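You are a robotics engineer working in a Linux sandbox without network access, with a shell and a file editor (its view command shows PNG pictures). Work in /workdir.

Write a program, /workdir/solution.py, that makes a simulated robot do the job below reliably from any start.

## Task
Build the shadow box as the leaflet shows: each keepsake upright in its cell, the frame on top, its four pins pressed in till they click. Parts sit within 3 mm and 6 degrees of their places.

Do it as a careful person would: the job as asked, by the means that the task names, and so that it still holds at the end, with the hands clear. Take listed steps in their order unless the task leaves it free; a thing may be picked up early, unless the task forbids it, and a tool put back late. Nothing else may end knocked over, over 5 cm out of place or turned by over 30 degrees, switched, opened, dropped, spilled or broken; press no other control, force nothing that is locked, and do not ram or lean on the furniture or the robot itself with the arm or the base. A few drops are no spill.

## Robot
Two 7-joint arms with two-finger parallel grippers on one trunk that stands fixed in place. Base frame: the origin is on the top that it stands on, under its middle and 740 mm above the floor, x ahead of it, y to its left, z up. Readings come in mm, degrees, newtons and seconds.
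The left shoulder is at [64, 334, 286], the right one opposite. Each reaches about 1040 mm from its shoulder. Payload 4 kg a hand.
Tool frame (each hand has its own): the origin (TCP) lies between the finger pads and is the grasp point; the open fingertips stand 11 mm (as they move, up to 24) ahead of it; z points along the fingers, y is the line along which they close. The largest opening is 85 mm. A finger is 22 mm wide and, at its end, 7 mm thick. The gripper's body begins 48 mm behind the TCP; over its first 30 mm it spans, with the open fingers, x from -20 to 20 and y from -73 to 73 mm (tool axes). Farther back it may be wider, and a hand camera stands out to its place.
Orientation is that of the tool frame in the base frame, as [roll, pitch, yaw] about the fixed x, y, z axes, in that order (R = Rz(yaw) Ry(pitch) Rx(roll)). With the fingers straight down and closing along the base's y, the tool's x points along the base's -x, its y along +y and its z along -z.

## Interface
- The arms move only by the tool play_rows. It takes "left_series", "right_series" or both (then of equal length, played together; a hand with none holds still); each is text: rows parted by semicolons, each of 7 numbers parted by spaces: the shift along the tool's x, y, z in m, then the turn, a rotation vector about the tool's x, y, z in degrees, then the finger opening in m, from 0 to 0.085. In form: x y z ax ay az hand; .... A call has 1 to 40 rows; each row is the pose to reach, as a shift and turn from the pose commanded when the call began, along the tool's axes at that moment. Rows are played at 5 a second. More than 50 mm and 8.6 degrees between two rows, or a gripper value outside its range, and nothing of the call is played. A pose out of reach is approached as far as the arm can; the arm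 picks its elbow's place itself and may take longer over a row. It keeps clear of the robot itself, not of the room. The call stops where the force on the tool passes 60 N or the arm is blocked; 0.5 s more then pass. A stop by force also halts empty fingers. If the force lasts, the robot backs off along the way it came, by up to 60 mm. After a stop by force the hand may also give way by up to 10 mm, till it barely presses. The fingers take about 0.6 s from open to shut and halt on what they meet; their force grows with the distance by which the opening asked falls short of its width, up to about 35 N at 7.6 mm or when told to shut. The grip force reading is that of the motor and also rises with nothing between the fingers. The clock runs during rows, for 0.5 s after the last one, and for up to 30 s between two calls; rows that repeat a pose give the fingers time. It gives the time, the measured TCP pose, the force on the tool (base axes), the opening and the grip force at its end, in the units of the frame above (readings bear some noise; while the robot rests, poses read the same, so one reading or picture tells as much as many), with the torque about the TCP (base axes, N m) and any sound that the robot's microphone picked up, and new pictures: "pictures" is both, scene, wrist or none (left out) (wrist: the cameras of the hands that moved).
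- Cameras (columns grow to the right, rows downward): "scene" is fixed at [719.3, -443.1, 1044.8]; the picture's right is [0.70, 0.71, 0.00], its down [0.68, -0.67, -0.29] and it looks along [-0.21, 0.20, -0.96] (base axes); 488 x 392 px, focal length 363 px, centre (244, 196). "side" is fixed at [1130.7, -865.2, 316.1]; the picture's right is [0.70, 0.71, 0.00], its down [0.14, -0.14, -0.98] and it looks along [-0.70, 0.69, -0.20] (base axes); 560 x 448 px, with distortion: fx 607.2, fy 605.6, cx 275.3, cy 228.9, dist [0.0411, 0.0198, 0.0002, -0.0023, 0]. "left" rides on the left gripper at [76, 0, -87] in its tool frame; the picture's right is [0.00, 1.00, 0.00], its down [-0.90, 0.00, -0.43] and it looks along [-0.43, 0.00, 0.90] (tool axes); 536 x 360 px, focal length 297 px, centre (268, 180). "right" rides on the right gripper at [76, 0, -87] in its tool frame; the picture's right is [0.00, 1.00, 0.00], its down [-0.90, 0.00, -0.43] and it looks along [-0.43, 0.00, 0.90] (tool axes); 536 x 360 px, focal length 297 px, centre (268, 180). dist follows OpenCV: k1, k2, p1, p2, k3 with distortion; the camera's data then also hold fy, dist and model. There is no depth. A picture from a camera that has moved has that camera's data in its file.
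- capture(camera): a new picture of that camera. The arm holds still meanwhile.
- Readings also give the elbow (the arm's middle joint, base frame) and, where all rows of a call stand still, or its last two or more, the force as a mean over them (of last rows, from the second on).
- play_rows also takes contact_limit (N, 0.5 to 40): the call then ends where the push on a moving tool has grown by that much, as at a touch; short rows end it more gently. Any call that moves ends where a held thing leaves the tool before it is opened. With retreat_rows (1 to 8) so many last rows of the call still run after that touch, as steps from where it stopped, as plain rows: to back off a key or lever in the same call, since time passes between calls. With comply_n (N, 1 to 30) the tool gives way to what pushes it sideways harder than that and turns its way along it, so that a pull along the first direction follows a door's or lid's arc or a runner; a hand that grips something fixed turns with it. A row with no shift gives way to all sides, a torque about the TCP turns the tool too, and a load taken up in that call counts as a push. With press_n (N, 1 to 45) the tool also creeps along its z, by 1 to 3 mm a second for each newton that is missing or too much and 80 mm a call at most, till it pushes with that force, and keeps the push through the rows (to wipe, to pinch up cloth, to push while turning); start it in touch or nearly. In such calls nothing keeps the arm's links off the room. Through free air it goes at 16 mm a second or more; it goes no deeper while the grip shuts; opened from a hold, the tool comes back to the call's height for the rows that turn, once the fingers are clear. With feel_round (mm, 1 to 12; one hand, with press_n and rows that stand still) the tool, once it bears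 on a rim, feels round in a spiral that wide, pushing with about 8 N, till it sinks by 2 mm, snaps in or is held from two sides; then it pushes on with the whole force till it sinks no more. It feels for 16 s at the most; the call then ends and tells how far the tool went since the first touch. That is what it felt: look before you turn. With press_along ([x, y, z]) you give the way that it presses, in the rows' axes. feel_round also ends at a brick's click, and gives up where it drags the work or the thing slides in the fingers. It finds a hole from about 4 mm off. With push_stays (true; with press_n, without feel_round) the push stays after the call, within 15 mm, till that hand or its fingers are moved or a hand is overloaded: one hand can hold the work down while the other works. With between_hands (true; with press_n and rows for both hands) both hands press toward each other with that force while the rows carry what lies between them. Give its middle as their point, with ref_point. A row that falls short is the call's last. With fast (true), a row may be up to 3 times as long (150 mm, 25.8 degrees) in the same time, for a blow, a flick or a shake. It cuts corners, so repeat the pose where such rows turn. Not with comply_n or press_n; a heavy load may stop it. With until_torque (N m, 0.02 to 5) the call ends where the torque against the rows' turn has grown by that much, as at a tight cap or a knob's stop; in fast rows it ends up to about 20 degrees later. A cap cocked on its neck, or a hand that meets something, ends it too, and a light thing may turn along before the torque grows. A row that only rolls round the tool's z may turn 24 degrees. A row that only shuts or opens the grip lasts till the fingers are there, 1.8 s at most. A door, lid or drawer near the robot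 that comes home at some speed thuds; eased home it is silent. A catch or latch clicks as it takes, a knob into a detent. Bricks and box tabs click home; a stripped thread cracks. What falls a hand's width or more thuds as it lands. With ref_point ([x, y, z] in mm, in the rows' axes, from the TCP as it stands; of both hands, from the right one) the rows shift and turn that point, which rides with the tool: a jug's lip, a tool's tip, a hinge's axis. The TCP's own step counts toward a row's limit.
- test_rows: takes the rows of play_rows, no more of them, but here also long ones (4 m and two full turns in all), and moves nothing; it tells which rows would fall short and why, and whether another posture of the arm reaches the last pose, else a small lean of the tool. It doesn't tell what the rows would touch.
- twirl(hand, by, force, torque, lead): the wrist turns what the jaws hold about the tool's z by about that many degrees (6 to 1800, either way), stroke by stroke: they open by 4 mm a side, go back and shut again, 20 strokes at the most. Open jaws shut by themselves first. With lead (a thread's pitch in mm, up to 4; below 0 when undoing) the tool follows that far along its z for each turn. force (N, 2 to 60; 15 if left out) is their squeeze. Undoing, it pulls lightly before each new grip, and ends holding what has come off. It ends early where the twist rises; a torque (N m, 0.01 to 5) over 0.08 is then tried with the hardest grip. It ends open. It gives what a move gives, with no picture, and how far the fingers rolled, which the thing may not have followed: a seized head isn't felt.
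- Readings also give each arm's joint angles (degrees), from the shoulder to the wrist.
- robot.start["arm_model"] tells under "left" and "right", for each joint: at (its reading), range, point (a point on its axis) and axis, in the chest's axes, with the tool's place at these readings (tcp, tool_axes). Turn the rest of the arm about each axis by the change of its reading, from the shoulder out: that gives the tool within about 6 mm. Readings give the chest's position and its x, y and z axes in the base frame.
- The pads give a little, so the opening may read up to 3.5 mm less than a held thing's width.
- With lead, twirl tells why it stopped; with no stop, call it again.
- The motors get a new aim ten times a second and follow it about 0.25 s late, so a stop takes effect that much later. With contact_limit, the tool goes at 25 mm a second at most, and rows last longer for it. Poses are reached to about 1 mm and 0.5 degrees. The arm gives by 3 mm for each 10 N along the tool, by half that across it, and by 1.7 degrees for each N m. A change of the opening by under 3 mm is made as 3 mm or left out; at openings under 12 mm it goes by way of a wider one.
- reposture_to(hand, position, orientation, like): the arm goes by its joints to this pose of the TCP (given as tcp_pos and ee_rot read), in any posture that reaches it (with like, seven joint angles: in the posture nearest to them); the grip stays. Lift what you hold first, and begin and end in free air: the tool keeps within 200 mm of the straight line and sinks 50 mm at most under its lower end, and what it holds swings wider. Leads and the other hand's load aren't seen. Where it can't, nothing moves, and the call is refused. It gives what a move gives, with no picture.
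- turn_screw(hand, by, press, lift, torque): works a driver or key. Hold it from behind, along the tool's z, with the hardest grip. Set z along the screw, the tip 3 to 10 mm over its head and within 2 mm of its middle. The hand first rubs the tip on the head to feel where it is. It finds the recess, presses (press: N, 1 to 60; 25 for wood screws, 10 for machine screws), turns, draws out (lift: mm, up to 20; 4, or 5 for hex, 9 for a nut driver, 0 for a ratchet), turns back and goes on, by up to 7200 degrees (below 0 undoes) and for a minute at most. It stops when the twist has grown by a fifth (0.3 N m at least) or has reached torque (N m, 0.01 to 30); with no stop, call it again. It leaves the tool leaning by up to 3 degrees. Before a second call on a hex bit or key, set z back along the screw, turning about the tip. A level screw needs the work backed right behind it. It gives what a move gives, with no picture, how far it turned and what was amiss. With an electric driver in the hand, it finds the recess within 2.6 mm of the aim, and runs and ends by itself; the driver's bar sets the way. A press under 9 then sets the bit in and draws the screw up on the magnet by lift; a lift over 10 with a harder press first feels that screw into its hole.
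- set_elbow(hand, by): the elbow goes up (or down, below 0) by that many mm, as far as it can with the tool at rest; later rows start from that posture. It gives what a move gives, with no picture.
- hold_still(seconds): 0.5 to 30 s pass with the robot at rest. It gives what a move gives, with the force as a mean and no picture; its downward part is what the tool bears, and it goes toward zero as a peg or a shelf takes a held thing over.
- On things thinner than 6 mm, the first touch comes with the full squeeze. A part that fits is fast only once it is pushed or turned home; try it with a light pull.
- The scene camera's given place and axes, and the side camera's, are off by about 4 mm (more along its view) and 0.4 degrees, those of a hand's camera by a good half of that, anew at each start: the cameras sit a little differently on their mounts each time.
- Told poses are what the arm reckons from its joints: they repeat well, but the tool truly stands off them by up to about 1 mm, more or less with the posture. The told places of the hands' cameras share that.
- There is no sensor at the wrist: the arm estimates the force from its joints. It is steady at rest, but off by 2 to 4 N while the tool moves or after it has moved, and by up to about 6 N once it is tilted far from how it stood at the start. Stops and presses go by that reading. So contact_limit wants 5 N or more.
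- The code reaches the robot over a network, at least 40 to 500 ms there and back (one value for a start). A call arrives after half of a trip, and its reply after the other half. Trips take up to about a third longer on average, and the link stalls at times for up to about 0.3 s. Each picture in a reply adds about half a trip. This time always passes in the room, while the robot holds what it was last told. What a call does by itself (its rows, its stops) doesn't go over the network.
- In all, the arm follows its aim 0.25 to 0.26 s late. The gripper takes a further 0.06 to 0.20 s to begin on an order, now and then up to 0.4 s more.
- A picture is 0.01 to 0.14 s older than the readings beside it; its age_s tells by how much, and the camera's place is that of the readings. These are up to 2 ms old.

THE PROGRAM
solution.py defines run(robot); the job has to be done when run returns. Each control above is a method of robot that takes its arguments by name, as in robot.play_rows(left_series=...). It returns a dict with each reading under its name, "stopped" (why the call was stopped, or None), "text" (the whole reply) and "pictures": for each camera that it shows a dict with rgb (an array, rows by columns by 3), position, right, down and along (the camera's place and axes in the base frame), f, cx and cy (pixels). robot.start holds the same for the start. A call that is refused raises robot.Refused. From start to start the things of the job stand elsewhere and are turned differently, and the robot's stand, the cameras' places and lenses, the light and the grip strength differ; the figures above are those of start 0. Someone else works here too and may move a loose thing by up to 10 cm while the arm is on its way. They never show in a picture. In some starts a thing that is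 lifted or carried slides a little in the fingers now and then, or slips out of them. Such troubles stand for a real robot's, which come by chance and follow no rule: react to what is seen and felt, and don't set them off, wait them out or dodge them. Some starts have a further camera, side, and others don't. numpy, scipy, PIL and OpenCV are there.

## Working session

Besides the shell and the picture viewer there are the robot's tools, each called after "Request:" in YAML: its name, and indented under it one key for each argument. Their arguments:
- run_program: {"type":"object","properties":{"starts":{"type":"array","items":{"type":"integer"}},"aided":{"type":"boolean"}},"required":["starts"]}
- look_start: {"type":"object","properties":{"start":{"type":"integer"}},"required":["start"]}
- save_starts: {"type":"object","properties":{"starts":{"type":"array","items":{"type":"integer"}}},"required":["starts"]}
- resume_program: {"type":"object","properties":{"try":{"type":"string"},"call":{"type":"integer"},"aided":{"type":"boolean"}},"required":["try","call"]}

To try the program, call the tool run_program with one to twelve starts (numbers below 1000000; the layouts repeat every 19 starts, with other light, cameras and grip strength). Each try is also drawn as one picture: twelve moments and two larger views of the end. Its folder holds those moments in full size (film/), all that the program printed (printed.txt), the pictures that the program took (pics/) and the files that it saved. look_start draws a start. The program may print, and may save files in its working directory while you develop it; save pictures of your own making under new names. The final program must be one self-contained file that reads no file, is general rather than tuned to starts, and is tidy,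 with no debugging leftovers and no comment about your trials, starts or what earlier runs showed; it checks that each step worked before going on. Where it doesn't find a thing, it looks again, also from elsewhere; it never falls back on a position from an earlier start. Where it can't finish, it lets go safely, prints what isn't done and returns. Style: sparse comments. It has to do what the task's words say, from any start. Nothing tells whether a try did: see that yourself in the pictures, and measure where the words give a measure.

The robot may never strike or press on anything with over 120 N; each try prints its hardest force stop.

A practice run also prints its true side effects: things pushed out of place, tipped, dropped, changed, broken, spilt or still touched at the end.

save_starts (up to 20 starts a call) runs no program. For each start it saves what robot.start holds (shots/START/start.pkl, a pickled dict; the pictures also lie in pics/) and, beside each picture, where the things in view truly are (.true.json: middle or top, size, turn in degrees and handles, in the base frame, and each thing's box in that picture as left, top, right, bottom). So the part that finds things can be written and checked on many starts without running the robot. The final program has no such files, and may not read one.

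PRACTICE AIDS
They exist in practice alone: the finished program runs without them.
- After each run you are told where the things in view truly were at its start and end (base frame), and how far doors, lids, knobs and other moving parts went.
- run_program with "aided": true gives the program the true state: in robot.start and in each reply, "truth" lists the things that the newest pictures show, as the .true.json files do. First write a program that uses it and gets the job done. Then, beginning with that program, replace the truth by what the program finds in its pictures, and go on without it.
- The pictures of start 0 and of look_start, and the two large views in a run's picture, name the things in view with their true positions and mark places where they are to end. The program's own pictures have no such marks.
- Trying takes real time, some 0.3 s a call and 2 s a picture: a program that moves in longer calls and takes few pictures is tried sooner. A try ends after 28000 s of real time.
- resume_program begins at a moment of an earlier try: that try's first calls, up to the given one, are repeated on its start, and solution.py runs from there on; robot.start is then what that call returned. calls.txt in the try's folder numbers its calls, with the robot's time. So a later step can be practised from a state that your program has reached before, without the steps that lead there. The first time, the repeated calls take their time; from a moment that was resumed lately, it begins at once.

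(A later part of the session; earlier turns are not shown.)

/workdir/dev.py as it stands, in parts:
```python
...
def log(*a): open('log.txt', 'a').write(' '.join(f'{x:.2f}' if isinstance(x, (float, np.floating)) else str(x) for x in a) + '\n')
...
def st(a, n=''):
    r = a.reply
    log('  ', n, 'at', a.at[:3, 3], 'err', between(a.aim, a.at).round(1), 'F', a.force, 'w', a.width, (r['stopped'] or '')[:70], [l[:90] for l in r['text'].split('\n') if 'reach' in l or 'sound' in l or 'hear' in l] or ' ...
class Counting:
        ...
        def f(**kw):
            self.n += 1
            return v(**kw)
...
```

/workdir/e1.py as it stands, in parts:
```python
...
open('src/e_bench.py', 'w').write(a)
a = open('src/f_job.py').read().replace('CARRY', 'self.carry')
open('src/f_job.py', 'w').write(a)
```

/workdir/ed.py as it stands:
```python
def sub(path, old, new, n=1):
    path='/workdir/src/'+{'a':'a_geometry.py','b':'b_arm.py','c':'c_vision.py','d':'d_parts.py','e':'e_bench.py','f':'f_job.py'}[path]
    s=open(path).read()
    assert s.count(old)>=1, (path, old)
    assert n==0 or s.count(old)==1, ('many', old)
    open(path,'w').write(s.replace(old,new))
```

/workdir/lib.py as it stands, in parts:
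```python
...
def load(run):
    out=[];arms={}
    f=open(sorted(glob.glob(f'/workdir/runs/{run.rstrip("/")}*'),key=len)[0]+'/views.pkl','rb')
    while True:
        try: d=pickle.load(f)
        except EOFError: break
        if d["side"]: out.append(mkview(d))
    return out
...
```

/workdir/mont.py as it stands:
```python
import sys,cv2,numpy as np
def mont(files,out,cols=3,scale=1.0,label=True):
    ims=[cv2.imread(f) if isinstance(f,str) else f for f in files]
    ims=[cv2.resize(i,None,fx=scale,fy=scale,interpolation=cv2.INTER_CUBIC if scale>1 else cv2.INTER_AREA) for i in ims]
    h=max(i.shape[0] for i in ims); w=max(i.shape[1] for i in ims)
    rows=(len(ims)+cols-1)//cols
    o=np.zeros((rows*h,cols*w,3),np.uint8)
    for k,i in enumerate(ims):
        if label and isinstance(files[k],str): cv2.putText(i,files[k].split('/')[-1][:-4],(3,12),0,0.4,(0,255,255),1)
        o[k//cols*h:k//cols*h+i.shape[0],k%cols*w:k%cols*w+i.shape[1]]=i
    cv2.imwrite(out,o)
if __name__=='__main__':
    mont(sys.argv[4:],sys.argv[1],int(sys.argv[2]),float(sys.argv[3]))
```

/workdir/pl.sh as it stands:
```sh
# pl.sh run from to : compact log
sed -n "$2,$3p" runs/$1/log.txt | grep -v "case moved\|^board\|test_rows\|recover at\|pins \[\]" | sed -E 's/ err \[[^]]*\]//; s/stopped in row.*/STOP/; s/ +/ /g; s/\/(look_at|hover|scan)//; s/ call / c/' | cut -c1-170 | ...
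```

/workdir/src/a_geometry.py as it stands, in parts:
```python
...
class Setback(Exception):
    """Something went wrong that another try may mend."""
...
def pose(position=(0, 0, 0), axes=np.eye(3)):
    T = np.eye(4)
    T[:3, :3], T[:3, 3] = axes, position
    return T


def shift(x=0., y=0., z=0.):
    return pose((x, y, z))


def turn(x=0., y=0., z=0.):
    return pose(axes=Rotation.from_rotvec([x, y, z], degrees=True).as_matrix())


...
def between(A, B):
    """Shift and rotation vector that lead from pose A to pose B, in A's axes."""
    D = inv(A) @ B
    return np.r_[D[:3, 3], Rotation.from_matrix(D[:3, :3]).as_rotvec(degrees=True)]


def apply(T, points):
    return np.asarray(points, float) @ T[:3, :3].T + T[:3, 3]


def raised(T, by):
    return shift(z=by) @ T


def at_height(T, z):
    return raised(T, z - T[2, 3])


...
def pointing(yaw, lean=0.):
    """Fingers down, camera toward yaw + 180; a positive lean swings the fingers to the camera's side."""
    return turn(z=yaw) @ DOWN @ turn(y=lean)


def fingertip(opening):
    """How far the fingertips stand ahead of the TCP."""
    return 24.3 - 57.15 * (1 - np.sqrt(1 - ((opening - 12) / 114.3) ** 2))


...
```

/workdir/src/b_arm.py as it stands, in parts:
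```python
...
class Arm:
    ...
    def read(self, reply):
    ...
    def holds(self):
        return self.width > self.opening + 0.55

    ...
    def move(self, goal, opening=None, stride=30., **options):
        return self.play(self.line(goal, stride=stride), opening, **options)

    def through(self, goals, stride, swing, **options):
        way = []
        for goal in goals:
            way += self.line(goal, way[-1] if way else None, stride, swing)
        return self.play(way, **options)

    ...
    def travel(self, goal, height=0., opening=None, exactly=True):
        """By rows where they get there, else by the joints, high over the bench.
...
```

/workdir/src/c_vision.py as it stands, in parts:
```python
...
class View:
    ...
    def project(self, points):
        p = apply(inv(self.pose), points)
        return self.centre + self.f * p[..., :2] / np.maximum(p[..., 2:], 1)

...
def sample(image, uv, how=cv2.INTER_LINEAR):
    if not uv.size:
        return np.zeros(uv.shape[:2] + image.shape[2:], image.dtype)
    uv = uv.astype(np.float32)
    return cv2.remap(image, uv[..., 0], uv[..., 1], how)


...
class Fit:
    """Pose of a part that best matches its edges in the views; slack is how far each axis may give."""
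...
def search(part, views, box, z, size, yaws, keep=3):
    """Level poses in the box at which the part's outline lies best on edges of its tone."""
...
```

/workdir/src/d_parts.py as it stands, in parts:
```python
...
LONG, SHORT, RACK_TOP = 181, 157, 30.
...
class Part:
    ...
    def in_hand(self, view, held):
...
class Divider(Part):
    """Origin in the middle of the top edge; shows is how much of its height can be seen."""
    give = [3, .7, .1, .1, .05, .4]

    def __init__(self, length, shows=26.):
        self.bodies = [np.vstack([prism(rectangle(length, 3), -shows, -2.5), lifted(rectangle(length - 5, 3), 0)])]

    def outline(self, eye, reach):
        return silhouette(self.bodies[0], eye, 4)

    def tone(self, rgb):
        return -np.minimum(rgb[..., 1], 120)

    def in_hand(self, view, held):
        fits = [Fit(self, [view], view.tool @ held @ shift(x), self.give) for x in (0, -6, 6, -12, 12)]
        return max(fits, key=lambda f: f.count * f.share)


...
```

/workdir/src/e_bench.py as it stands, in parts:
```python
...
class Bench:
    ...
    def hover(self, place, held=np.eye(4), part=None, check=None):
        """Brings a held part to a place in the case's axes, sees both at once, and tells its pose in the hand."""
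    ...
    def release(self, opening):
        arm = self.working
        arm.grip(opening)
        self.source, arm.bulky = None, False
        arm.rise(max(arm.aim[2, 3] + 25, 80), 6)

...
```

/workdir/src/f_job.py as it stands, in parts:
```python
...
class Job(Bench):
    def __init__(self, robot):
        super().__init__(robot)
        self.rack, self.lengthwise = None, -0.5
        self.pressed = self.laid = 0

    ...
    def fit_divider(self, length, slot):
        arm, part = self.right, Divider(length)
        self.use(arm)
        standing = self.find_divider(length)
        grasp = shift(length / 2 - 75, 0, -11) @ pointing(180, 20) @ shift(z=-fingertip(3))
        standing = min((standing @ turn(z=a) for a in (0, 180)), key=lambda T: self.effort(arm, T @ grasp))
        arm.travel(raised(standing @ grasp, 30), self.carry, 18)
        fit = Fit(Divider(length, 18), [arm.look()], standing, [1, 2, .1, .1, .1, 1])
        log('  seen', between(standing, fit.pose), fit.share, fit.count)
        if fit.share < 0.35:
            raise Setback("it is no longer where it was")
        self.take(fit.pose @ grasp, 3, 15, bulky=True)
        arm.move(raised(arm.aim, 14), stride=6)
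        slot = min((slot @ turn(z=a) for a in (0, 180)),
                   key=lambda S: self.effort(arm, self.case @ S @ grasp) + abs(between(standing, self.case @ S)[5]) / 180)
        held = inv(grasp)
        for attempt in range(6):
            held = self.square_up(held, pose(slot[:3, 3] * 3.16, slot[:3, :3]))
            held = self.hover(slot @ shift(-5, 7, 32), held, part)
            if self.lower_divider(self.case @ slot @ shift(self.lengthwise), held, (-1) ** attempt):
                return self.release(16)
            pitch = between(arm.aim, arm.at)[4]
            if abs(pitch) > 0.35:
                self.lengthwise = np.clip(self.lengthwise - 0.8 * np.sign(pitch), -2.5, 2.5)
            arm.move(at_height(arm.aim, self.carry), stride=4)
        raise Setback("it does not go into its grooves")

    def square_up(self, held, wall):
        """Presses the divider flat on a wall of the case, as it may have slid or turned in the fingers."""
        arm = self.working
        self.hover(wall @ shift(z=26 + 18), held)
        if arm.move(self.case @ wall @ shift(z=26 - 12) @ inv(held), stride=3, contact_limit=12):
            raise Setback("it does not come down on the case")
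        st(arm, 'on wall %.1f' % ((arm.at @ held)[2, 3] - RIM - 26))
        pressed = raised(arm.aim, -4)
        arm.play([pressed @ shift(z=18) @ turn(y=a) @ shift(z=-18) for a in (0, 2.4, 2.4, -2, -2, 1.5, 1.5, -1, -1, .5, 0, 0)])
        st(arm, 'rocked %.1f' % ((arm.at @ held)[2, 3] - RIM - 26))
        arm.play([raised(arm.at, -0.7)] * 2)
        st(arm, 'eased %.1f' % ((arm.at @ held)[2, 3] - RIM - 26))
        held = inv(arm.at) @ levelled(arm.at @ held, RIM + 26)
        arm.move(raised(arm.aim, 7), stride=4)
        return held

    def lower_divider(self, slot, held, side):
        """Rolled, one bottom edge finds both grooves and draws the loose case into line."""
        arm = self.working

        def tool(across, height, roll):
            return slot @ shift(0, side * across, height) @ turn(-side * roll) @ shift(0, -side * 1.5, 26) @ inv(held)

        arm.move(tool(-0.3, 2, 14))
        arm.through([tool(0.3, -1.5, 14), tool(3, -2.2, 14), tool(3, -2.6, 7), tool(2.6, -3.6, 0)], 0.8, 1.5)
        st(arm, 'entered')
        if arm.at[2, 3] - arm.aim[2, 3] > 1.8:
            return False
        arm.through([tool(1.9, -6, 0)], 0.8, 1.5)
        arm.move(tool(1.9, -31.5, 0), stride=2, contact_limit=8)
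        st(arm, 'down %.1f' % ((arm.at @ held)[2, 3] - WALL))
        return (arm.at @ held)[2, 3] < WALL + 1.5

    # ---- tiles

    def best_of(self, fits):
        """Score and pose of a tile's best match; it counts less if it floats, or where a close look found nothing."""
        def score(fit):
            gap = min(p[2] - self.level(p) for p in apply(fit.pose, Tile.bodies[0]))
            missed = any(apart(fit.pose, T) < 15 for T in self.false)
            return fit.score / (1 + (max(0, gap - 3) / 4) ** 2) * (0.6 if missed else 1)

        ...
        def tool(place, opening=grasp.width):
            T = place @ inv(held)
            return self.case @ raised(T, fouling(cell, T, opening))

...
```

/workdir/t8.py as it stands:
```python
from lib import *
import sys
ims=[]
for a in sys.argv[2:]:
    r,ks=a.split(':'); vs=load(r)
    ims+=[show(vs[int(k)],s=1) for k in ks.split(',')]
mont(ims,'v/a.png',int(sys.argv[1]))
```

View /workdir/v/a.png

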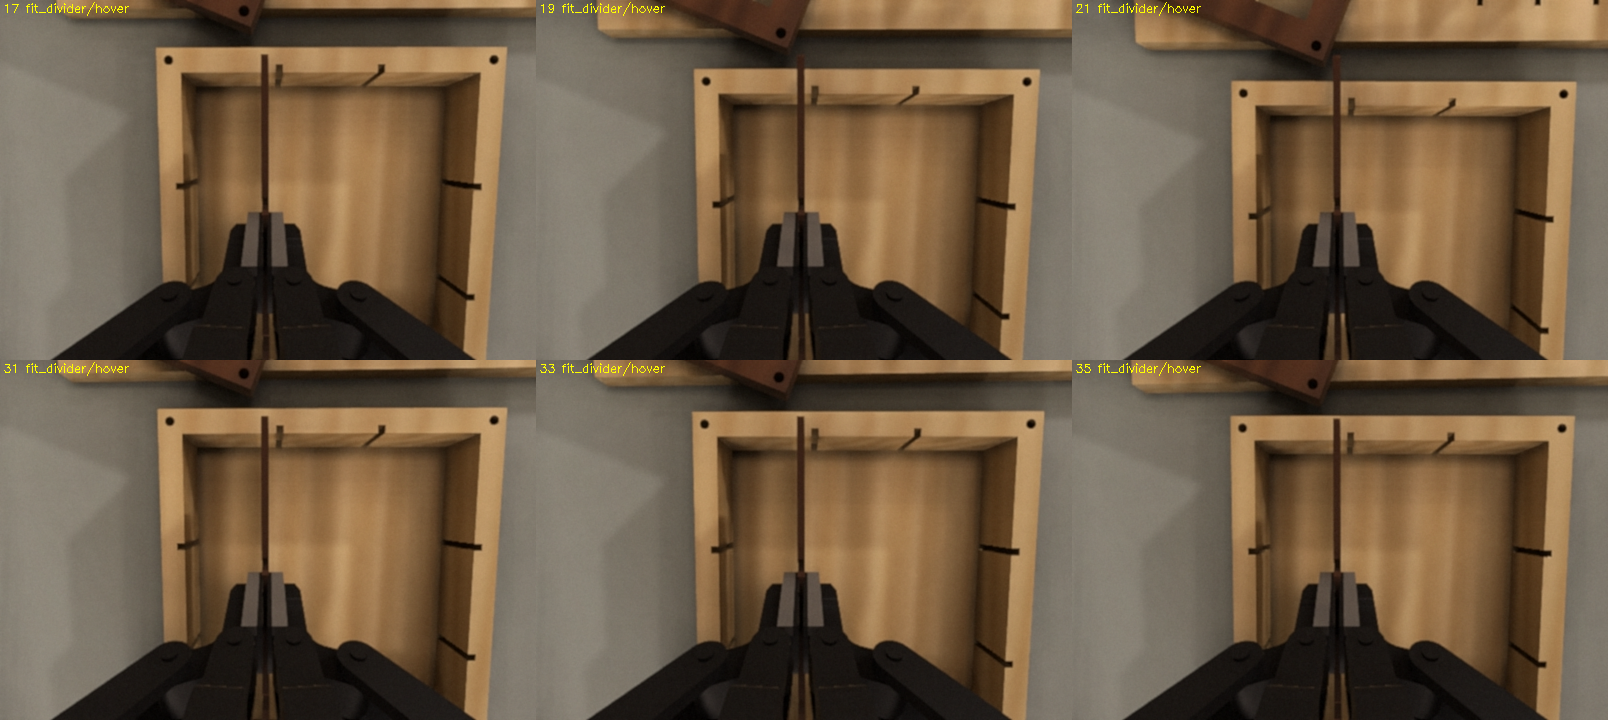

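```bash
cd /workdir; cat > t30.py <<'EOF'
import sys,glob,re
for d in sorted(sum((glob.glob('/workdir/runs/'+a+'*') for a in sys.argv[1:]),[])):
    out=[];on=False
    for l in open(d+'/log.txt'):
        if l.startswith('STEP'):
            on='divider' in l
            if on: out.append('|'+l.split()[2][0])
        elif on and 'in hand' in l: out.append('%.1f'%float(re.findall(r'-?\d+\.\d*',l)[0]))
        elif on and l.strip().startswith('down'): out.append('(d%.0f)'%float(l.split()[1]))
    print(d.split('start')[-1],' '.join(out))
EOF
python3 t30.py 085 065; cat lib.py; sed -n 150,263p src/c_vision.py
```

```text
72 |l -0.0 (d0) |l 0.0 (d-0) |s -1.8 (d0) |s -0.7 (d0)
73 |l -0.7 (d-0) |l -0.6 (d17) 0.1 (d10) -0.1 (d16) -0.3 1.7 -1.7 (d-0) |s -0.6 (d-0) |s -2.4 (d0)
74 |l 1.1 (d-0) |l 1.1 (d-0) |s 1.2 (d-0) |s 0.7 (d0)
75 |l 1.2 (d0) |l |l |l |l |l |l
76 |l 0.5 (d-0) |l 0.1 (d0) |s 0.2 (d0) |s -1.0 (d0)
77 |l 1.6 (d-0) |l 1.6 (d-0) |s |s 2.1 -0.0 (d0) |s 2.2 (d0)
78 |l 1.5 (d-0) |l 1.6 (d0) |s 1.1 (d0) |s 0.8 (d0)
79 |l -0.3 (d-0) |l 0.4 (d-0) |s 0.1 (d-0) |s 0.7 (d-0)
80 |l 0.5 (d-0) |l 1.1 (d0) |s 0.7 (d0) |s 0.4 (d-0)
81 |l -1.9 (d0) |l -1.4 (d-0) |s -2.1 0.2 (d-0) |s -1.6 (d-0)
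82 |l -13.9 12.3 (d22) -13.8 13.9 (d-0) |l -1.9 (d0) |s -2.2 (d-0) |s -1.6 (d-0)
83 |l -1.1 (d-0) |l -1.5 (d0) |s -0.7 (d0) |s |s -1.9 -0.1 (d-0)
84 |l 1.0 (d-0) |l 1.1 (d-0) |s 1.2 (d-0) |s 1.4 (d-0)
85 |l 1.0 (d-0) |l 0.5 (d0) |s 0.2 (d-0) |s 0.4 (d0)
86 |l -0.1 (d0) |l 0.1 (d0) |s -0.0 (d0) |s -0.8 (d0)
87 |l -1.9 (d0) |l -1.0 (d-0) |s -0.1 (d-0) |s -1.5 (d-0)
88 |l -1.0 (d17) -0.2 (d0) |l -0.3 -0.1 (d12) -0.8 (d-0) |s -0.5 (d26) -0.2 (d16) -0.4 (d27) -0.3 (d16) -0.6 (d2) 0.1 (d24) |s -1.0 (d-0) |s -0.6 (d0)
89 |l -0.1 (d-0) |l -1.1 (d0) |s -1.6 (d0) |s -0.7 (d0)
90 |l -0.6 (d0) |l -0.1 (d-0) |s -1.0 (d0) |s -1.0 (d-0)
91 |l -0.5 (d-0) |l -0.7 (d0) |s -0.8 (d-0) |s -0.2 (d0)
92 |l 1.0 (d0) |l 1.3 (d-0) |s 0.9 (d0) |s 0.6 (d0)
93 |l -9.7 -5.8 -6.5 -0.2 -0.5 -6.5 |l -2.5 (d16) -0.2 (d20) -12.8 -7.0 -15.7 -0.1 |l -2.2 (d-0) |l |l |l |l |l |l |l |l
94 |l 2.1 (d12) -0.6 (d-0) |l 2.8 (d-0) |s 2.2 (d-0) |s 2.2 -0.4 (d0)
95 |l 1.7 (d-0) |l 1.4 (d-0) |s 0.3 (d1) |s 0.9 (d-0)
import glob,pickle,types
for _p in sorted(glob.glob('/workdir/src/*.py'))+['/workdir/dev.py']: exec(compile(open(_p).read(),_p,'exec'))
from mont import mont
def load(run):
    out=[];arms={}
    f=open(sorted(glob.glob(f'/workdir/runs/{run.rstrip("/")}*'),key=len)[0]+'/views.pkl','rb')
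    while True:
        try: d=pickle.load(f)
        except EOFError: break
        if d["side"]: out.append(mkview(d))
    return out
def mkview(d):
    T=d['told']; h,w=d['rgb'].shape[:2]
    a=d['side'] and types.SimpleNamespace(side=d['side'],mount=d['mount'],correction=d['corr'],width=d['width'],gain=d.get('gain',np.ones(3,np.float32)),load=[])
    v=View(dict(rgb=d['rgb'],f=d['f'],cx=w/2,cy=h/2,position=T[:3,3],right=T[:3,0],down=T[:3,1],along=T[:3,2]),a); v.name=d['name']; v.d=d
    return v
def show(v,fits=(),s=2,mask=False,crop=None):
    im=cv2.resize(v.rgb.clip(0,255).astype(np.uint8)[...,::-1].copy(),None,fx=s,fy=s,interpolation=cv2.INTER_CUBIC).copy()
    if mask:
        m=cv2.resize(v.free,None,fx=s,fy=s,interpolation=0); cv2.drawContours(im,cv2.findContours(m,cv2.RETR_LIST,1)[0],-1,(255,0,255),1)
    for f in fits:
        for m in f.marks:
            if m.view is v and len(m.points):
                e=m.errors(f.pose)[0]
                for p,ee,ss in zip(v.project(apply(f.pose,m.points)),e,m.strength):
                    cv2.circle(im,tuple(int(x) for x in (p+.5)*s),1,(0,255,0) if abs(ee)<.8 and ss>.5 else (0,0,255),-1)
    if crop is not None: im=im[int(crop[1]*s):int(crop[3]*s),int(crop[0]*s):int(crop[2]*s)].copy()
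    cv2.putText(im,str(getattr(v,'name','')),(3,12),0,0.4,(0,255,255),1)
    return im
import json
def truth(i):
    seen={}
    for f in glob.glob(f'/workdir/shots/{i%19}/pics/*.true.json'):
        for t in json.load(open(f))['things']: seen[t['name']]=t
    return seen
        seen = sample(free, ends, cv2.INTER_NEAREST).all(1)
        self.points, uv, along, self.across = edges[seen, :3], uv[seen], along[seen], across[seen]
        self.uv, self.strength = uv, np.zeros(len(uv))
        if not len(uv):
            return
        offsets = np.arange(-reach - 2.5, reach + 1.01, 0.25)
        line = uv[:, None] + offsets[:, None] * self.across[:, None]
        profile = sum(sample(view.rgb, line + s * along[:, None], cv2.INTER_CUBIC) for s in (-1, 0, 1)) / 3
        profile *= view.gain
        drop, offsets = part.edge(profile[:, :-12], profile[:, 6:-6], profile[:, 12:]), offsets[9:-3]
        drop *= sample(free, line, cv2.INTER_NEAREST)[:, 9:-3]
        best = (drop * (1 - 0.3 * (offsets / reach) ** 2))[:, 1:-1].argmax(1) + 1
        a, b, c = (drop[np.arange(len(uv)), best + k] for k in (-1, 0, 1))
        found = offsets[best] + 0.25 * np.clip((a - c) / np.minimum(2 * (a - 2 * b + c), -1e-6), -1, 1)
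        self.uv = uv + found[:, None] * self.across
        self.strength = np.clip(b / part.contrast - 0.5, 0, 1)

    def errors(self, T):
        """Misfit in pixels, and its slopes for a step of the part and for a step of the camera."""
        M = inv(self.view.pose) @ T
        p = apply(M, self.points)
        error = ((self.view.project(apply(T, self.points)) - self.uv) * self.across).sum(1)
        slope = np.c_[self.across, -(self.across * p[:, :2]).sum(1) / p[:, 2]] * self.view.f / p[:, 2:]
        own = slope @ M[:3, :3]
        return (error, np.c_[own, np.radians(np.cross(self.points, own))],
                -np.c_[slope, np.radians(np.cross(p, slope))])


PIXEL_NOISE = 0.5


def robust(error, strength, reach):
    return strength / (1 + (error / (0.25 * reach)) ** 2) / PIXEL_NOISE ** 2


class Fit:
    """Pose of a part that best matches its edges in the views; slack is how far each axis may give."""

    def __init__(self, part, views, guess, slack, reaches=(8, 4, 2, 2)):
        T, stiffness = guess, np.diag(1 / np.square(slack))
        for reach in reaches:
            marks = [Marks(view, part, T, reach) for view in views]
            strength = np.concatenate([m.strength for m in marks])
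            for _ in range(4):
                error, J = (np.concatenate(x) for x in zip(*(m.errors(T)[:2] for m in marks)))
                weighted = J.T * robust(error, strength, reach)
                H = weighted @ J + stiffness
                T = T @ step(np.linalg.solve(H, stiffness @ between(T, guess) - weighted @ error))
        self.pose, self.marks = T, marks
        self.points = np.concatenate([m.points for m in marks])
        self.matched = strength * (np.abs(error) < 0.8)
        self.count = self.matched.sum()
        self.share = self.count / max(len(error), 1)
        self.doubt = np.sqrt(np.diag(inv(H)))

    def share_where(self, chosen):
        return self.matched[chosen].sum() / max(chosen.sum(), 3)


def calibrate(arm, part, views, T):
    """Finds how the hand camera really sits, from views of one part that stands level."""
    slack = np.r_[20, 20, 0.5, 0.02, 0.02, 5, 3, 3, 3, 0.4, 0.4, 0.4, [0.3, 0.3, 0.3, 0.04, 0.04, 0.04] * len(views)]
    stiffness, guess = np.diag(1 / slack ** 2), T
    for reach in (8, 4, 2, 2):
        marks = [Marks(view, part, T, reach) for view in views]
        for _ in range(4):
            H, g = stiffness.copy(), np.zeros(len(slack))
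            g[:12] = stiffness[:12, :12] @ np.r_[between(T, guess), between(arm.correction, np.eye(4))]
            for k, m in enumerate(marks):
                error, of_part, of_camera = m.errors(T)
                J = np.zeros((len(error), len(slack)))
                J[:, :6], J[:, 6:12], J[:, 12 + 6 * k:18 + 6 * k] = of_part, of_camera, of_camera
                weighted = J.T * robust(error, m.strength, reach)
                H += weighted @ J
                g -= weighted @ error
            d = np.linalg.solve(H, g)
            T, arm.correction = T @ step(d[:6]), arm.correction @ step(d[6:12])
    return T


def area_grid(box, size):
    x0, x1, y0, y1 = box
    return np.dstack(np.meshgrid(np.arange(x0, x1, size), np.arange(y0, y1, size)))


def search(part, views, box, z, size, yaws, keep=3):
    """Level poses in the box at which the part's outline lies best on edges of its tone."""
    grid = area_grid(box, size)
    edges = part.outline(np.array([0, 0, 1e4]), 8)
    total, known = np.zeros(grid.shape, np.float32), np.zeros(grid.shape[:2], np.float32)
    for view in views:
        tone, seen = view.overhead(part.tone(view.rgb * view.gain), grid, z)
        tone = cv2.GaussianBlur(tone, (0, 0), 0.8)
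        slope = np.dstack([cv2.Sobel(tone, cv2.CV_32F, *d, scale=0.25) for d in ((1, 0), (0, 1))])
        seen = cv2.erode(seen.astype(np.uint8), np.ones((3, 3)))
        total += slope / (norm(slope, axis=2, keepdims=True) + part.contrast) * seen[..., None]
        known += seen
    total /= np.maximum(known, 1)[..., None]
    half = int(norm(edges[:, :2], axis=1).max() / size) + 2
    best, best_yaw = np.full(known.shape, -1.), np.zeros(known.shape)
    for yaw in yaws:
        R = turn(z=yaw)
        column, row = (np.round(apply(R, edges[:, :3])[:, :2] / size).astype(int) + half).T
        kernel = np.zeros((2 * half + 1, 2 * half + 1, 2), np.float32)
        np.add.at(kernel, (row, column), -apply(R, edges[:, 6:])[:, :2] / len(edges))
        score = sum(cv2.filter2D(total[..., k], -1, kernel[..., k], borderType=cv2.BORDER_CONSTANT) for k in (0, 1))
        best_yaw[score > best] = yaw
        best = np.maximum(best, score)
    found = []
    for _ in range(keep):
        row, column = np.unravel_index(best.argmax(), best.shape)
        found.append(flat(*grid[row, column], z, best_yaw[row, column]))
        cv2.circle(best, (int(column), int(row)), int(12 / size), -1, -1)
    return found
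```

```bash
cd /workdir; ./pl.sh 085_start88 30 175 | grep -v "rocked\|eased" | cut -c1-130; grep -n "stopped in row" runs/085_start88/trace.txt | sed -n 2,4p | cut -c1-600
```

```text
 cp 18 c45
STEP a long divider 99.20
 #14 find_divider r c47dividers [(157, array([ 746.4, -272.2, 30. , 0.2, 0.1])), (181, array([ 746.5, -305.2, 30. , 0.2, 0.1])), (
 #15 fit_divider r c50 seen [ 0.01 0.11 0. -0. -0. -0.11] 0.65 46.80
 gripped at [ 754.2 -305.1 41. ] F [ 1.3 -0.3 0.9] w 2.70 
 #16 square_up r c57 on wall -1.2 at [ 513.3 -110.1 72.5] F [-0.1 -0.7 2.1] w 2.70 STOP
 #17 fit_divider r c63 in hand [-0.96 -0.61 -0.01 -0. 0. 0.02] 1.00 31.00 2.70
 entered at [ 513.5 -163.5 69.8] F [-0.1 -0.3 3.8] w 2.70 
 down 17.2 at [ 512.8 -163.5 58.8] F [-0.2 0. 1.9] w 2.70 STOP
 #18 square_up r c70 on wall -1.7 at [ 515.2 -108.5 69.8] F [0.8 0. 2. ] w 2.70 STOP
 #19 fit_divider r c76 in hand [-0.25 -0.15 -0.01 -0. 0. 0.06] 1.00 31.00 2.70
 entered at [ 512.6 -164.2 65.7] F [1.5 0. 0.6] w 2.70 
 down 0.2 at [ 512.6 -164.2 39.3] F [ 1.8 -1.7 4.5] w 2.70 
 cp 17 c82
STEP a long divider 177.40
 #20 find_divider r c85dividers [(157, array([ 746.7, -271. , 29.9, 0.1, 0.1])), (181, array([ 746.8, -336.9, 30. , 0.1, 0. ]))]
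 #21 fit_divider r c88 seen [-0.59 -0.18 -0. -0. 0. 0.03] 0.76 54.89
 gripped at [ 753.5 -337.3 41.2] F [1. 0. 2.5] w 2.70 
 #22 square_up r c95 on wall -0.2 at [ 512.1 -269.3 73.5] F [1.3 0. 2.5] w 2.70 STOP
 #23 fit_divider r c101 in hand [-0.27 -0.47 -0.01 0. 0. -0.08] 0.88 28.00 2.70
 entered at [ 511. -213. 70.6] F [-1.1 -1.9 4.9] w 2.70 
 #24 square_up r c106 on wall 0.1 at [ 511. -268.1 72. ] F [-0.3 0.1 2.9] w 2.70 STOP
 #25 fit_divider r c112 in hand [-0.11 -0.1 -0.01 0. 0. 0.07] 0.97 31.00 2.70
 entered at [ 508.5 -214. 68.7] F [-0.3 -1.6 4.3] w 2.70 
 down 11.6 at [ 508.9 -212.9 52.4] F [ 0.7 -1. 1.6] w 2.70 STOP
 #26 square_up r c119 on wall -1.6 at [ 510.4 -267. 69.3] F [-0.3 0.2 2.4] w 2.70 STOP
 #27 fit_divider r c125 in hand [-0.77 -0.11 -0.01 -0. 0. 0.07] 1.00 31.00 2.70
 entered at [ 510.5 -211.3 65.5] F [ 2.1 -1.1 0.1] w 2.70 
 down -0.3 at [ 510.8 -211.6 38. ] F [-0.4 -0.2 7.3] w 2.70 
 cp 16 c131
STEP a short divider 276.60
 #28 find_divider r c134dividers [(157, array([ 746.8, -270.4, 30. , 0.2, 0.1]))]
 #29 fit_divider r c137 seen [-0.02 -0.08 0.01 0.08 0. -0.06] 0.80 64.10
 gripped at [ 741.7 -270.4 41.7] F [-0.2 -0.7 1.5] w 2.70 
 elbow right [ 45.9 56.2 44.3 73.6 -17.4 63.9 -90.5]
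 #30 square_up r c146 on wall -0.5 at [ 597.1 -180.7 73.2] F [ 1. -1.2 0. ] w 2.70 STOP
 #31 fit_divider r c152 in hand [-0.52 -0.75 -0. 0. 0. 0.16] 0.84 27.03 2.70
 entered at [ 534.1 -178.6 70.5] F [ 2.6 -0.4 1.4] w 2.70 
 down 25.7 at [ 533.7 -179. 68.3] F [ 1.7 -0.6 0.5] w 2.70 STOP
 #32 square_up r c159 on wall -0.6 at [ 598.6 -180.5 72. ] F [ 2.8 -0.4 0.1] w 2.70 STOP
 #33 fit_divider r c165 in hand [-0.18 -0.04 -0. -0. 0. 0.03] 0.85 27.17 2.70
 entered at [ 533.6 -180. 69.2] F [-0.4 -1.5 4.6] w 2.70 
 down 15.9 at [ 534.1 -180. 57.4] F [ 0. -1.3 1.5] w 2.70 STOP
 #34 square_up r c172 on wall -1.8 at [ 599.4 -179.5 69.7] F [ 0.1 0.3 -1. ] w 2.70 STOP
 #35 fit_divider r c178 in hand [-0.37 -0.12 0. -0. 0. 0.07] 0.81 26.04 2.70
 entered at [ 537.7 -178.3 67.5] F [-0.3 -0.2 4.2] w 2.70 
 down 26.8 at [ 537. -178.3 66. ] F [ 0.3 -0.6 0.9] w 2.70 STOP
 #36 square_up r c185 on wall -0.3 at [ 599.5 -180. 68.9] F [1.3 0.5 1.6] w 2.70 STOP
 #37 fit_divider r c191 in hand [-0.27 -0.03 -0. 0. 0. 0.01] 0.82 26.31 2.70
 entered at [ 534.1 -179. 66.3] F [-0.9 -1.3 4.6] w 3.20 
 down 15.9 at [ 534.4 -179.3 54.1] F [ 0.7 -1.7 0.4] w 2.70 STOP
 #38 square_up r c198 on wall -1.8 at [ 601. -180.3 66.4] F [ 0.9 -1. 1.2] w 2.70 STOP
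 #39 fit_divider r c204 in hand [-0.61 0.01 0. 0. 0. -0.08] 0.85 26.49 2.70
 entered at [ 537.9 -179.6 62.3] F [ 1.8 -0.2 -0.5] w 2.70 
 down 2.3 at [ 537.8 -179.7 37.9] F [ 0.3 -1.2 2.4] w 2.70 STOP
 #40 square_up r c211 on wall 2.1 at [ 602.3 -180. 67.7] F [ 0.6 -1.2 -0.1] w 2.70 STOP
 #41 fit_divider r c217 in hand [ 0.14 0.12 -0. 0.03 0. -0. ] 0.84 28.63 2.70
 entered at [ 537.2 -177. 65.8] F [ 0.4 -1.3 3.4] w 2.70 
 down 24.3 at [ 537.3 -177.3 61.8] F [ 0.9 -1.9 -1. ] w 2.70 STOP
SETBACK a short divider it does not go into its grooves 
STEP a short divider 469.00
 #42 find_divider r c230dividers [(157, array([ 743.2, -269.5, 30. , 0.1, 0.2]))]
 #43 fit_divider r c233 seen [-0.09 0.09 0.01 0.16 0. 0.03] 0.95 76.00
 gripped at [ 738.7 -270.7 42.3] F [ 0.4 -1.9 0.7] w 2.70 
 elbow right [-23.9 57.3 -53.1 83.6 30.7 50.3 53.5]
 #44 square_up r c242 on wall 0.2 at [ 601.7 -186.3 73.9] F [ 2.2 -0.5 3.3] w 2.70 STOP
 #45 fit_divider r c248
51:67 146.1 right at [ 512.8 -163.5   58.8] rot [-179.9, -21.2, 0.3] q [ 38.1  35.7  17.2 119.5  -9.2   6.8 -16.4] F [-0.2  0.   1.9] w 2.7 ["stopped in row 9 (right hand): the force on the tool changed by as much as was asked; the commanded pose now lies on the row's line, as far along as the tool got"]
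54:71 153.6 right at [ 515.2 -108.5   69.8] rot [-179.8, -20.8, -0.3] q [ 48.   36.9  22.2 113.4  -9.7  14.  -23.1] F [0.8 0.  2. ] w 2.7 ["stopped in row 10 (right hand): the force on the tool changed by as much as was asked; the commanded pose now lies on the row's line, as far along as the tool got"]
75:96 203.1 right at [ 512.1 -269.3   73.5] rot [-180.0, -20.1, -0.4] q [ 16.2  30.8   8.5 123.9  -9.1   5.9  -1.1] F [1.3 0.  2.5] w 2.7 ["stopped in row 10 (right hand): the force on the tool changed by as much as was asked; the commanded pose now lies on the row's line, as far along as the tool got"]
```

```bash
cd /workdir; cat > t31.py <<'EOF'
import sys,glob,re
import numpy as np
rows=[]
for d in sorted(sum((glob.glob('/workdir/runs/'+a+'*') for a in sys.argv[1:]),[])):
    on=False;L=open(d+'/log.txt').read().split('\n')
    for i,l in enumerate(L):
        if l.startswith('STEP'): on='divider' in l; kind=l.split()[2][0]; k=0
        elif on and l.strip().startswith('entered'):
            v=[np.array(x.split(),float) for x in re.findall(r'\[([-\d. ]+)\]',l)]
            out=float(L[i+1].split()[1]) if L[i+1].strip().startswith('down') else 99
            rows.append((out,d.split('start')[-1],kind,k,v[1],v[2])); k+=1
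ok=[r for r in rows if r[0]<1.5]
print(len(ok),'ok: err mean',np.mean([r[4] for r in ok],0).round(2),'sd',np.std([r[4] for r in ok],0).round(2),'F',np.mean([r[5] for r in ok],0).round(1),np.std([r[5] for r in ok],0).round(1), 'Fz>3.3:',sum(r[5][2]>3.3 for r in ok))
for r in rows:
    if r[0]>=1.5 or r[5][2]>3.3: print(*r)
EOF
python3 t31.py 085 065
```

```text
90 ok: err mean [ 0.1  -0.04  0.11 -0.02  0.01 -0.01] sd [0.38 0.37 0.32 0.16 0.15 0.13] F [ 0.1  0.1 -0.2] [1.2 1.5 1.3] Fz>3.3: 0
17.1 73 l 0 [ 0.8 -0.7 -1.4 -0.  -0.2 -0.2] [1.4 0.1 3.3]
10.3 73 l 1 [ 0.8  0.1 -0.5  0.3  0.2  0.1] [ 1.1 -0.9  0.8]
15.7 73 l 2 [0.6 0.  0.1 0.2 0.  0.1] [ 0.5  0.4 -0.2]
99 73 l 3 [ 2.7  0.7 -1.8  0.2  0.7  0.2] [ 0.4 -0.2  3.3]
99 73 l 4 [ 1.7 -0.1 -1.4  0.  -0.5 -0. ] [0.9 0.  4. ]
99 77 s 0 [ 1.1  0.6 -1.7  0.  -0.5 -0. ] [ 0.8 -1.6  2.8]
99 81 s 0 [ 0.8  0.3 -2.3 -0.3  0.8 -0.2] [-2.5 -1.4  5.4]
99 82 l 0 [ 2.3 -0.9 -2.2 -0.1  0.6  0.1] [-1.5 -1.1  4.3]
22.2 82 l 1 [ 0.8  1.1 -1.3 -0.2 -0.7 -0.1] [-1.   0.   2.2]
99 82 l 2 [ 1.9 -0.4 -2.5 -0.2  0.8  0.1] [ 0.2 -0.6  4.2]
99 83 s 0 [ 0.3  1.9 -3.8 -0.4  0.6 -0. ] [-1.6 -0.9  5. ]
17.2 88 l 0 [ 1.  -0.2 -1.2  0.2  0.6 -0. ] [-0.1 -0.3  3.8]
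99 88 l 0 [ 1.3  0.8 -1.5  0.2  0.4 -0.2] [-1.1 -1.9  4.9]
11.6 88 l 1 [ 0.7  0.5 -0.9  0.  -0.4  0.1] [-0.3 -1.6  4.3]
25.7 88 s 0 [ 0.2  0.  -1.1 -0.  -0.5 -0.2] [ 2.6 -0.4  1.4]
15.9 88 s 1 [ 0.6 -0.2 -1.   0.  -0.3 -0. ] [-0.4 -1.5  4.6]
26.8 88 s 2 [-0.  -1.2 -1.8 -0.  -0.5 -0.2] [-0.3 -0.2  4.2]
15.9 88 s 3 [-0.   0.4 -1.6 -0.  -0.4  0.1] [-0.9 -1.3  4.6]
2.3 88 s 4 [-0.3 -0.3 -0.1 -0.   0.  -0.1] [ 1.8 -0.2 -0.5]
24.3 88 s 5 [ 0.2  0.2 -1.8  0.1 -0.5 -0.2] [ 0.4 -1.3  3.4]
99 93 l 0 [ 1.5 -0.  -1.8  0.1  1.  -0.1] [-0.1 -0.8  5.6]
99 93 l 1 [ 2.2 -0.4 -2.3  0.4  0.8 -0.1] [-0.2  0.4  6.2]
99 93 l 2 [ 2.  -0.1 -2.7 -0.1  0.7  0.2] [ 0.  -0.3  5.2]
99 93 l 3 [ 1.9 -0.7 -2.2  0.3  0.7  0. ] [-0.6 -1.1  6.3]
99 93 l 4 [ 2.3  0.2 -2.5  0.1  0.5  0.2] [-0.1 -1.1  5.6]
99 93 l 5 [ 2.1 -0.5 -2.6  0.4  0.7  0. ] [-0.2 -1.6  6.4]
16.1 93 l 0 [ 0.6 -0.5 -1.1  0.1 -0.5 -0. ] [ 1.8 -0.5  2.7]
20.1 93 l 1 [ 0.6  0.4 -0.7  0.2 -0.7 -0. ] [ 1.5 -0.9  4.1]
99 93 l 2 [ 1.1 -0.7 -2.1  0.1  0.8  0. ] [-0.1  0.   2.6]
99 93 l 3 [ 1.8 -0.2 -2.4  0.5  0.8  0.1] [-1.3 -1.   4.7]
99 93 l 4 [ 1.9 -0.  -2.4 -0.1  0.6  0. ] [ 0.7 -1.3  5.4]
99 93 l 5 [ 1.6 -0.7 -3.   0.4  0.8  0. ] [-1.1  0.   6.6]
11.9 94 l 0 [ 0.1 -0.3 -1.4  0.2 -0.5  0. ] [0.7 0.  2.2]
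99 94 s 0 [ 0.6  0.5 -2.  -0.1 -0.3 -0.1] [-1.2 -1.   6. ]
```

```bash
cd /workdir; cat > t32.py <<'EOF'
from lib import *
import sys,re
def new(part,view,held,length):
    fit = Fit(part, [view], view.tool @ held, [.1, .7, .1, .1, .05, .4])
    s = np.arange(-30, 30, 0.25)
    green = sample(view.rgb[..., 1], view.project(apply(fit.pose, np.c_[s + length / 2, 0 * s, 0 * s - 2.5]))[None])[0]
    dark=np.median(green[:30])
    k = np.argmax(green > dark + 25)
    level=(dark+green[k:k+12].max())/2
    return fit.pose@shift(s[np.argmax(green > level)]), dark, green[k:k+12].max(), fit
for st_ in range(84,96):
    vs=load(f'085_start{st_}'); L=open(f'runs/085_start{st_}/log.txt').read().split('\n')
    out=[]
    for l in L:
        if l.startswith('STEP'): length=LONG if 'long' in l else SHORT
        m=re.search(r'#(\d+) fit_divider/hover',l)
        if m:
            v=vs[int(m[1])]; part=Divider(length)
            grasp = shift(length / 2 - 75, 0, -11.8) @ pointing(180, 20) @ shift(z=-fingertip(3)); held=inv(grasp)
            a=between(v.tool@held,part.in_hand(v,held).pose); T,d,b,f=new(part,v,held,length); n=between(v.tool@held,T)
            out.append('%.1f/%.1f(%d,%d)'%(a[0],n[0],d,b))
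    print(st_,' '.join(out))
EOF
python3 t32.py
```

```text
84 0.5/0.8(33,171) 0.6/0.8(30,158) 1.1/1.5(40,163) 1.3/1.5(37,150)
85 0.3/0.6(38,164) -0.1/0.2(36,163) -0.6/-0.3(37,133) 0.3/0.6(38,150)
86 -0.7/-0.5(33,157) -0.6/-0.3(32,147) -0.3/-0.1(46,161) -0.8/-0.5(45,144)
87 -2.0/-1.8(40,145) -1.6/-1.3(42,135) -7.5/-0.3(33,126) -1.6/-1.3(32,134)
88 -0.8/-0.5(33,155) -0.4/-0.1(30,143) -0.3/0.2(33,165) -0.3/-0.1(31,152) -0.3/-0.1(33,140) -0.3/-0.1(42,153) -0.1/0.2(48,168) 0.2/0.6(41,146) 0.3/0.6(47,160) 0.6/1.0(43,161) -0.2/0.2(42,162) -1.2/-0.8(40,147) -0.2/0.2(34,149)
89 -0.7/-0.5(34,151) -1.9/-1.8(40,167) -2.4/-2.0(49,167) -0.9/-0.5(45,175)
90 -0.6/-0.3(38,150) -0.4/-0.1(32,122) -1.4/-1.0(30,148) -1.2/-1.0(27,127)
91 -1.1/-0.8(32,153) -1.1/-0.8(35,158) -1.0/-0.8(43,151) -0.1/0.2(40,135)
92 0.3/0.6(31,150) 0.8/1.0(29,130) 0.3/0.6(42,162) 0.6/0.8(40,140)
93 -2.1/-1.8(34,153) -14.7/7.7(33,59) -14.7/3.3(33,70) -2.5/-2.8(33,59) -12.0/-3.3(31,62) -0.0/-29.3(31,33) -2.8/-2.5(34,153) -2.9/-2.8(32,152) -3.7/-3.5(33,131) -14.5/2.2(33,63) -12.0/-3.5(34,68) -12.3/-28.3(36,36) -13.1/-3.0(33,159)
94 1.8/2.0(40,159) 2.0/2.2(44,172) 2.8/2.7(40,111) 1.7/1.7(31,95) 2.0/2.2(41,156) 1.9/2.2(42,155)
95 1.3/1.5(28,137) 1.2/1.5(28,126) 0.2/0.6(41,136) 1.0/1.3(38,130)
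```

```bash
cd /workdir; cp -r src src_ctx11; cat > e26.py <<'EOF'
from ed import sub
sub('d', '''    give = [3, .7, .1, .1, .05, .4]

    def __init__(self, length, shows=26.):
        self.bodies =''', '''
    def __init__(self, length, shows=26.):
        self.length = length
        self.bodies =''')
sub('d', '''        fits = [Fit(self, [view], view.tool @ held @ shift(x), self.give) for x in (0, -6, 6, -12, 12)]
        return max(fits, key=lambda f: f.count * f.share)
''', '''        """Its sides give the line that it lies in, the end of the dark run along that line its place."""
        slack, s = [.1, .7, .1, .1, .05, .4], np.arange(-30, 30, 0.25)
        line = Fit(self, [view], view.tool @ held, slack).pose
        green = sample(view.rgb[..., 1], view.project(apply(line, np.c_[s + self.length / 2, 0 * s, 0 * s - 2.5]))[None])[0]
        dark = np.median(green[:30])
        light = green[np.argmax(green > dark + 25):][:12].max()
        end = s[np.argmax(green > (dark + light) / 2)] if light > dark + 45 else 0
        return Fit(self, [view], line @ shift(end), slack, (2, 2))
''')
sub('f', "self.rack, self.lengthwise = None, -0.5", "self.rack, self.lengthwise = None, 0.")
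old = open('src/f_job.py').read()
a, b = old.index("        held = inv(grasp)\n        for attempt in range(6):"), old.index("    def square_up(")
c, d = old.index("    def lower_divider("), old.index("    # ---- tiles")
new = old[:a] + '''        held = inv(grasp)
        try:
            for attempt in range(8):
                held = self.square_up(held, pose(slot[:3, 3] * 3.16, slot[:3, :3]))
                held = self.hover(slot @ shift(-5, 7, 32), held, part)
                if self.lower_divider(self.case @ slot @ shift(self.lengthwise), 30, held, (-1) ** attempt):
                    return self.release(16)
            raise Setback("it does not go into its grooves")
        except Setback:
            for side in (1, -1, 1) if arm.holds() else ():
                arm.travel(raised(fit.pose, 20) @ inv(held), self.carry)
                if self.lower_divider(at_height(fit.pose, RACK_TOP - 18), 8, held, side):
                    self.release(16)
                    break
            raise

''' + old[b:c] + '''    def lower_divider(self, slot, depth, held, side):
        """Rolled, one bottom edge finds both grooves and draws the loose case into line. False if it came back up."""
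        def tool(across, height, roll=0):
            return slot @ shift(0, side * across, height) @ turn(-side * roll) @ shift(0, -side * 1.5, 26) @ inv(held)

        def caught():
            """1 or -1 where that end bears on the rim and tips the hand, else 0."""
            pitch = between(arm.aim, arm.at)[4]
            return np.copysign(1, pitch) * (arm.at[2, 3] - arm.aim[2, 3] + 2 * abs(pitch) > 1.4)

        def short_by():
            return (arm.at @ held)[2, 3] - (slot[2, 3] + 26 - depth)

        arm = self.working
        arm.move(tool(-0.3, 2, 14))
        arm.through([tool(0.3, -1.5, 14), tool(3, -2.2, 14), tool(3, -2.6, 7), tool(2.6, -3.6)], 0.8, 1.5)
        st(arm, 'entered')
        if end := caught():
            self.lengthwise = np.clip(self.lengthwise - end, -2.5, 2.5)
            slot = slot @ shift(-2 * end)
            arm.through([tool(1.5, -3.2), tool(1.5, -3.2) @ shift(-end), tool(2.6, -3.6)], 0.6, 1.5)
            st(arm, 'entered again')
        if not caught():
            arm.through([tool(1.9, -6)], 0.8, 1.5)
            arm.move(tool(1.9, -depth - 1.5), stride=2, contact_limit=8)
            if 1 < short_by() < 5:
                arm.move(tool(1.9, -depth - 2.5), stride=1, contact_limit=14)
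            st(arm, 'down %.1f' % short_by())
            if short_by() < 1.5:
                return True
        arm.move(at_height(arm.aim, self.carry), stride=4)
        return False

''' + old[d:]
open('src/f_job.py', 'w').write(new)
EOF
python3 e26.py; python3 - <<'EOF'
from lib import *
g = shift(15.5, 0, -11) @ pointing(180, 20) @ shift(z=-24)
print(g.round(2))
EOF
./pl.sh 065_start75 40 70 | cut -c1-200; ./pl.sh 065_start77 64 80 | cut -c1-200;  ./pl.sh 065_start83 80 96 | cut -c1-200
```

```text
[[ 0.94 -0.    0.34  7.29]
 [-0.   -1.   -0.    0.  ]
 [ 0.34  0.   -0.94 11.55]
 [ 0.    0.    0.    1.  ]]
 on wall 0.6 at [ 424.7 -268.9 74.3] F [-0.4 1.8 0. ] w 2.90 STOP
 rocked -0.1 at [ 425.5 -269.4 73.6] F [-0.1 -0.5 8.5] w 2.90 
 eased -0.1 at [ 425.7 -269.2 73.6] F [0.1 1.1 3.9] w 2.90 
 #17 fit_divider r c64 in hand [ 1.21 -0.57 -0. 0. 0. -0.02] 0.95 31.33 2.90
 entered at [ 479.1 -255.7 70.5] F [ 1.7 -0.1 -0.7] w 2.90 
 down 0.1 at [ 479.4 -255.4 43.7] F [0.3 0.5 4. ] w 2.90 
 cp 17 c70
STEP a long divider 131.80
 #18 find_divider r c74dividers [(157, array([ 744.7, -278.6, 30. , 2.4, 0.1])), (181, array([ 746.8, -344.4, 30. , 2.4, 0. ]))]
 #19 fit_divider r c77 seen [ 0.44 -0.29 0. 0.06 -0. -0. ] 0.78 62.37
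 gripped at [ 754.2 -345.1 41.6] F [ 0.3 1.3 -0.8] w 2.90 
SETBACK a long divider it slipped out of the fingers 
STEP a long divider 155.20
 #20 find_divider r c88dividers [(157, array([ 745.2, -278.4, 30. , 2.4, 0. ]))]
 #21 find_divider r c91dividers [(157, array([ 744.6, -278.7, 30. , 2.4, 0.1]))]
 elbow right [ -6.2 52.4 -42.5 48.7 38.1 81.7 65. ]
 #22 find_divider r c95dividers [(157, array([ 743.3, -245.7, 30. , 2.4, 0.1])), (157, array([ 745.1, -278.4, 30. , 2.4, 0.1]))]
 #23 find_divider r c98dividers [(157, array([ 744.3, -278.7, 30. , 2.3, 0. ]))]
SETBACK a long divider it is not to be seen 
STEP a long divider 188.10
 #24 find_divider r c103
 down -0.2 at [ 586.8 -184.2 42.7] F [ 2.1 -0.3 7. ] w 2.90 
 cp 16 c96
STEP a short divider 185.40
 #22 find_divider r c100dividers [(157, array([ 781.3, -280.5, 30. , -2.7, 0.2]))]
 #23 fit_divider r c103 seen [-0.09 -0.43 0. 0. 0. 0.07] 0.79 60.59
 gripped at [ 776.2 -281.4 41.1] F [2.4 0.7 0.2] w 2.90 
SETBACK a short divider it slipped out of the fingers 
STEP a short divider 207.90
 #24 find_divider r c112dividers [(157, array([ 782.8, -248.1, 30. , -2.6, 0.1])), (157, array([ 781.7, -281.1, 30. , -2.6, 0.1]))]
 #25 fit_divider r c115 seen [ 0.03 -0.46 0.01 0. -0. 0.08] 0.80 61.62
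 gripped at [ 778.2 -248.2 41.5] F [ 1.4 -0.1 -0.2] w 2.90 
 #26 square_up r c122
 entered at [ 580.3 -199.6 70.1] F [-3.4 2.4 0.1] w 2.80 
 down 0.0 at [ 580.6 -199.5 43.5] F [-1.6 1. 3.5] w 2.80 
 cp 15 c121
STEP a short divider 214.80
 #26 find_divider r c123dividers [(157, array([ 794. , -218.3, 30. , -0.8, 0.1]))]
 #27 fit_divider r c126 seen [-0.45 0.5 0. 0. 0. -0. ] 0.85 65.58
 gripped at [ 788.4 -217.5 41.4] F [-0.7 1.2 -0.8] w 2.80 
SETBACK a short divider it slipped out of the fingers 
STEP a short divider 232.50
 #28 find_divider r c137dividers [(157, array([ 793.2, -218.4, 30. , -0.9, 0. ]))]
 #29 fit_divider r c140 seen [-0.06 0.62 0. -0. 0. 0.05] 0.85 65.09
 gripped at [ 788.8 -218. 41.7] F [-1.2 0.2 0.7] w 2.80 
```

```bash
cd /workdir; cat > e27.py <<'EOF'
from ed import sub
sub('f', '''        def tool(across, height, roll=0):
            return slot @ shift(0, side * across, height)''', '''        def tool(across, height, roll=0, along=0):
            return slot @ shift(along, side * across, height)''')
sub('f', "tool(1.5, -3.2) @ shift(-end), tool(2.6, -3.6)]", "tool(1.5, -3.2, 0, -end), tool(2.6, -3.6)]")
EOF
python3 e27.py; rm -f v/a.png; python3 t8.py 3 065_start75:20,21,22 085_start93:46,47,48
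```

```text
(no output)
```

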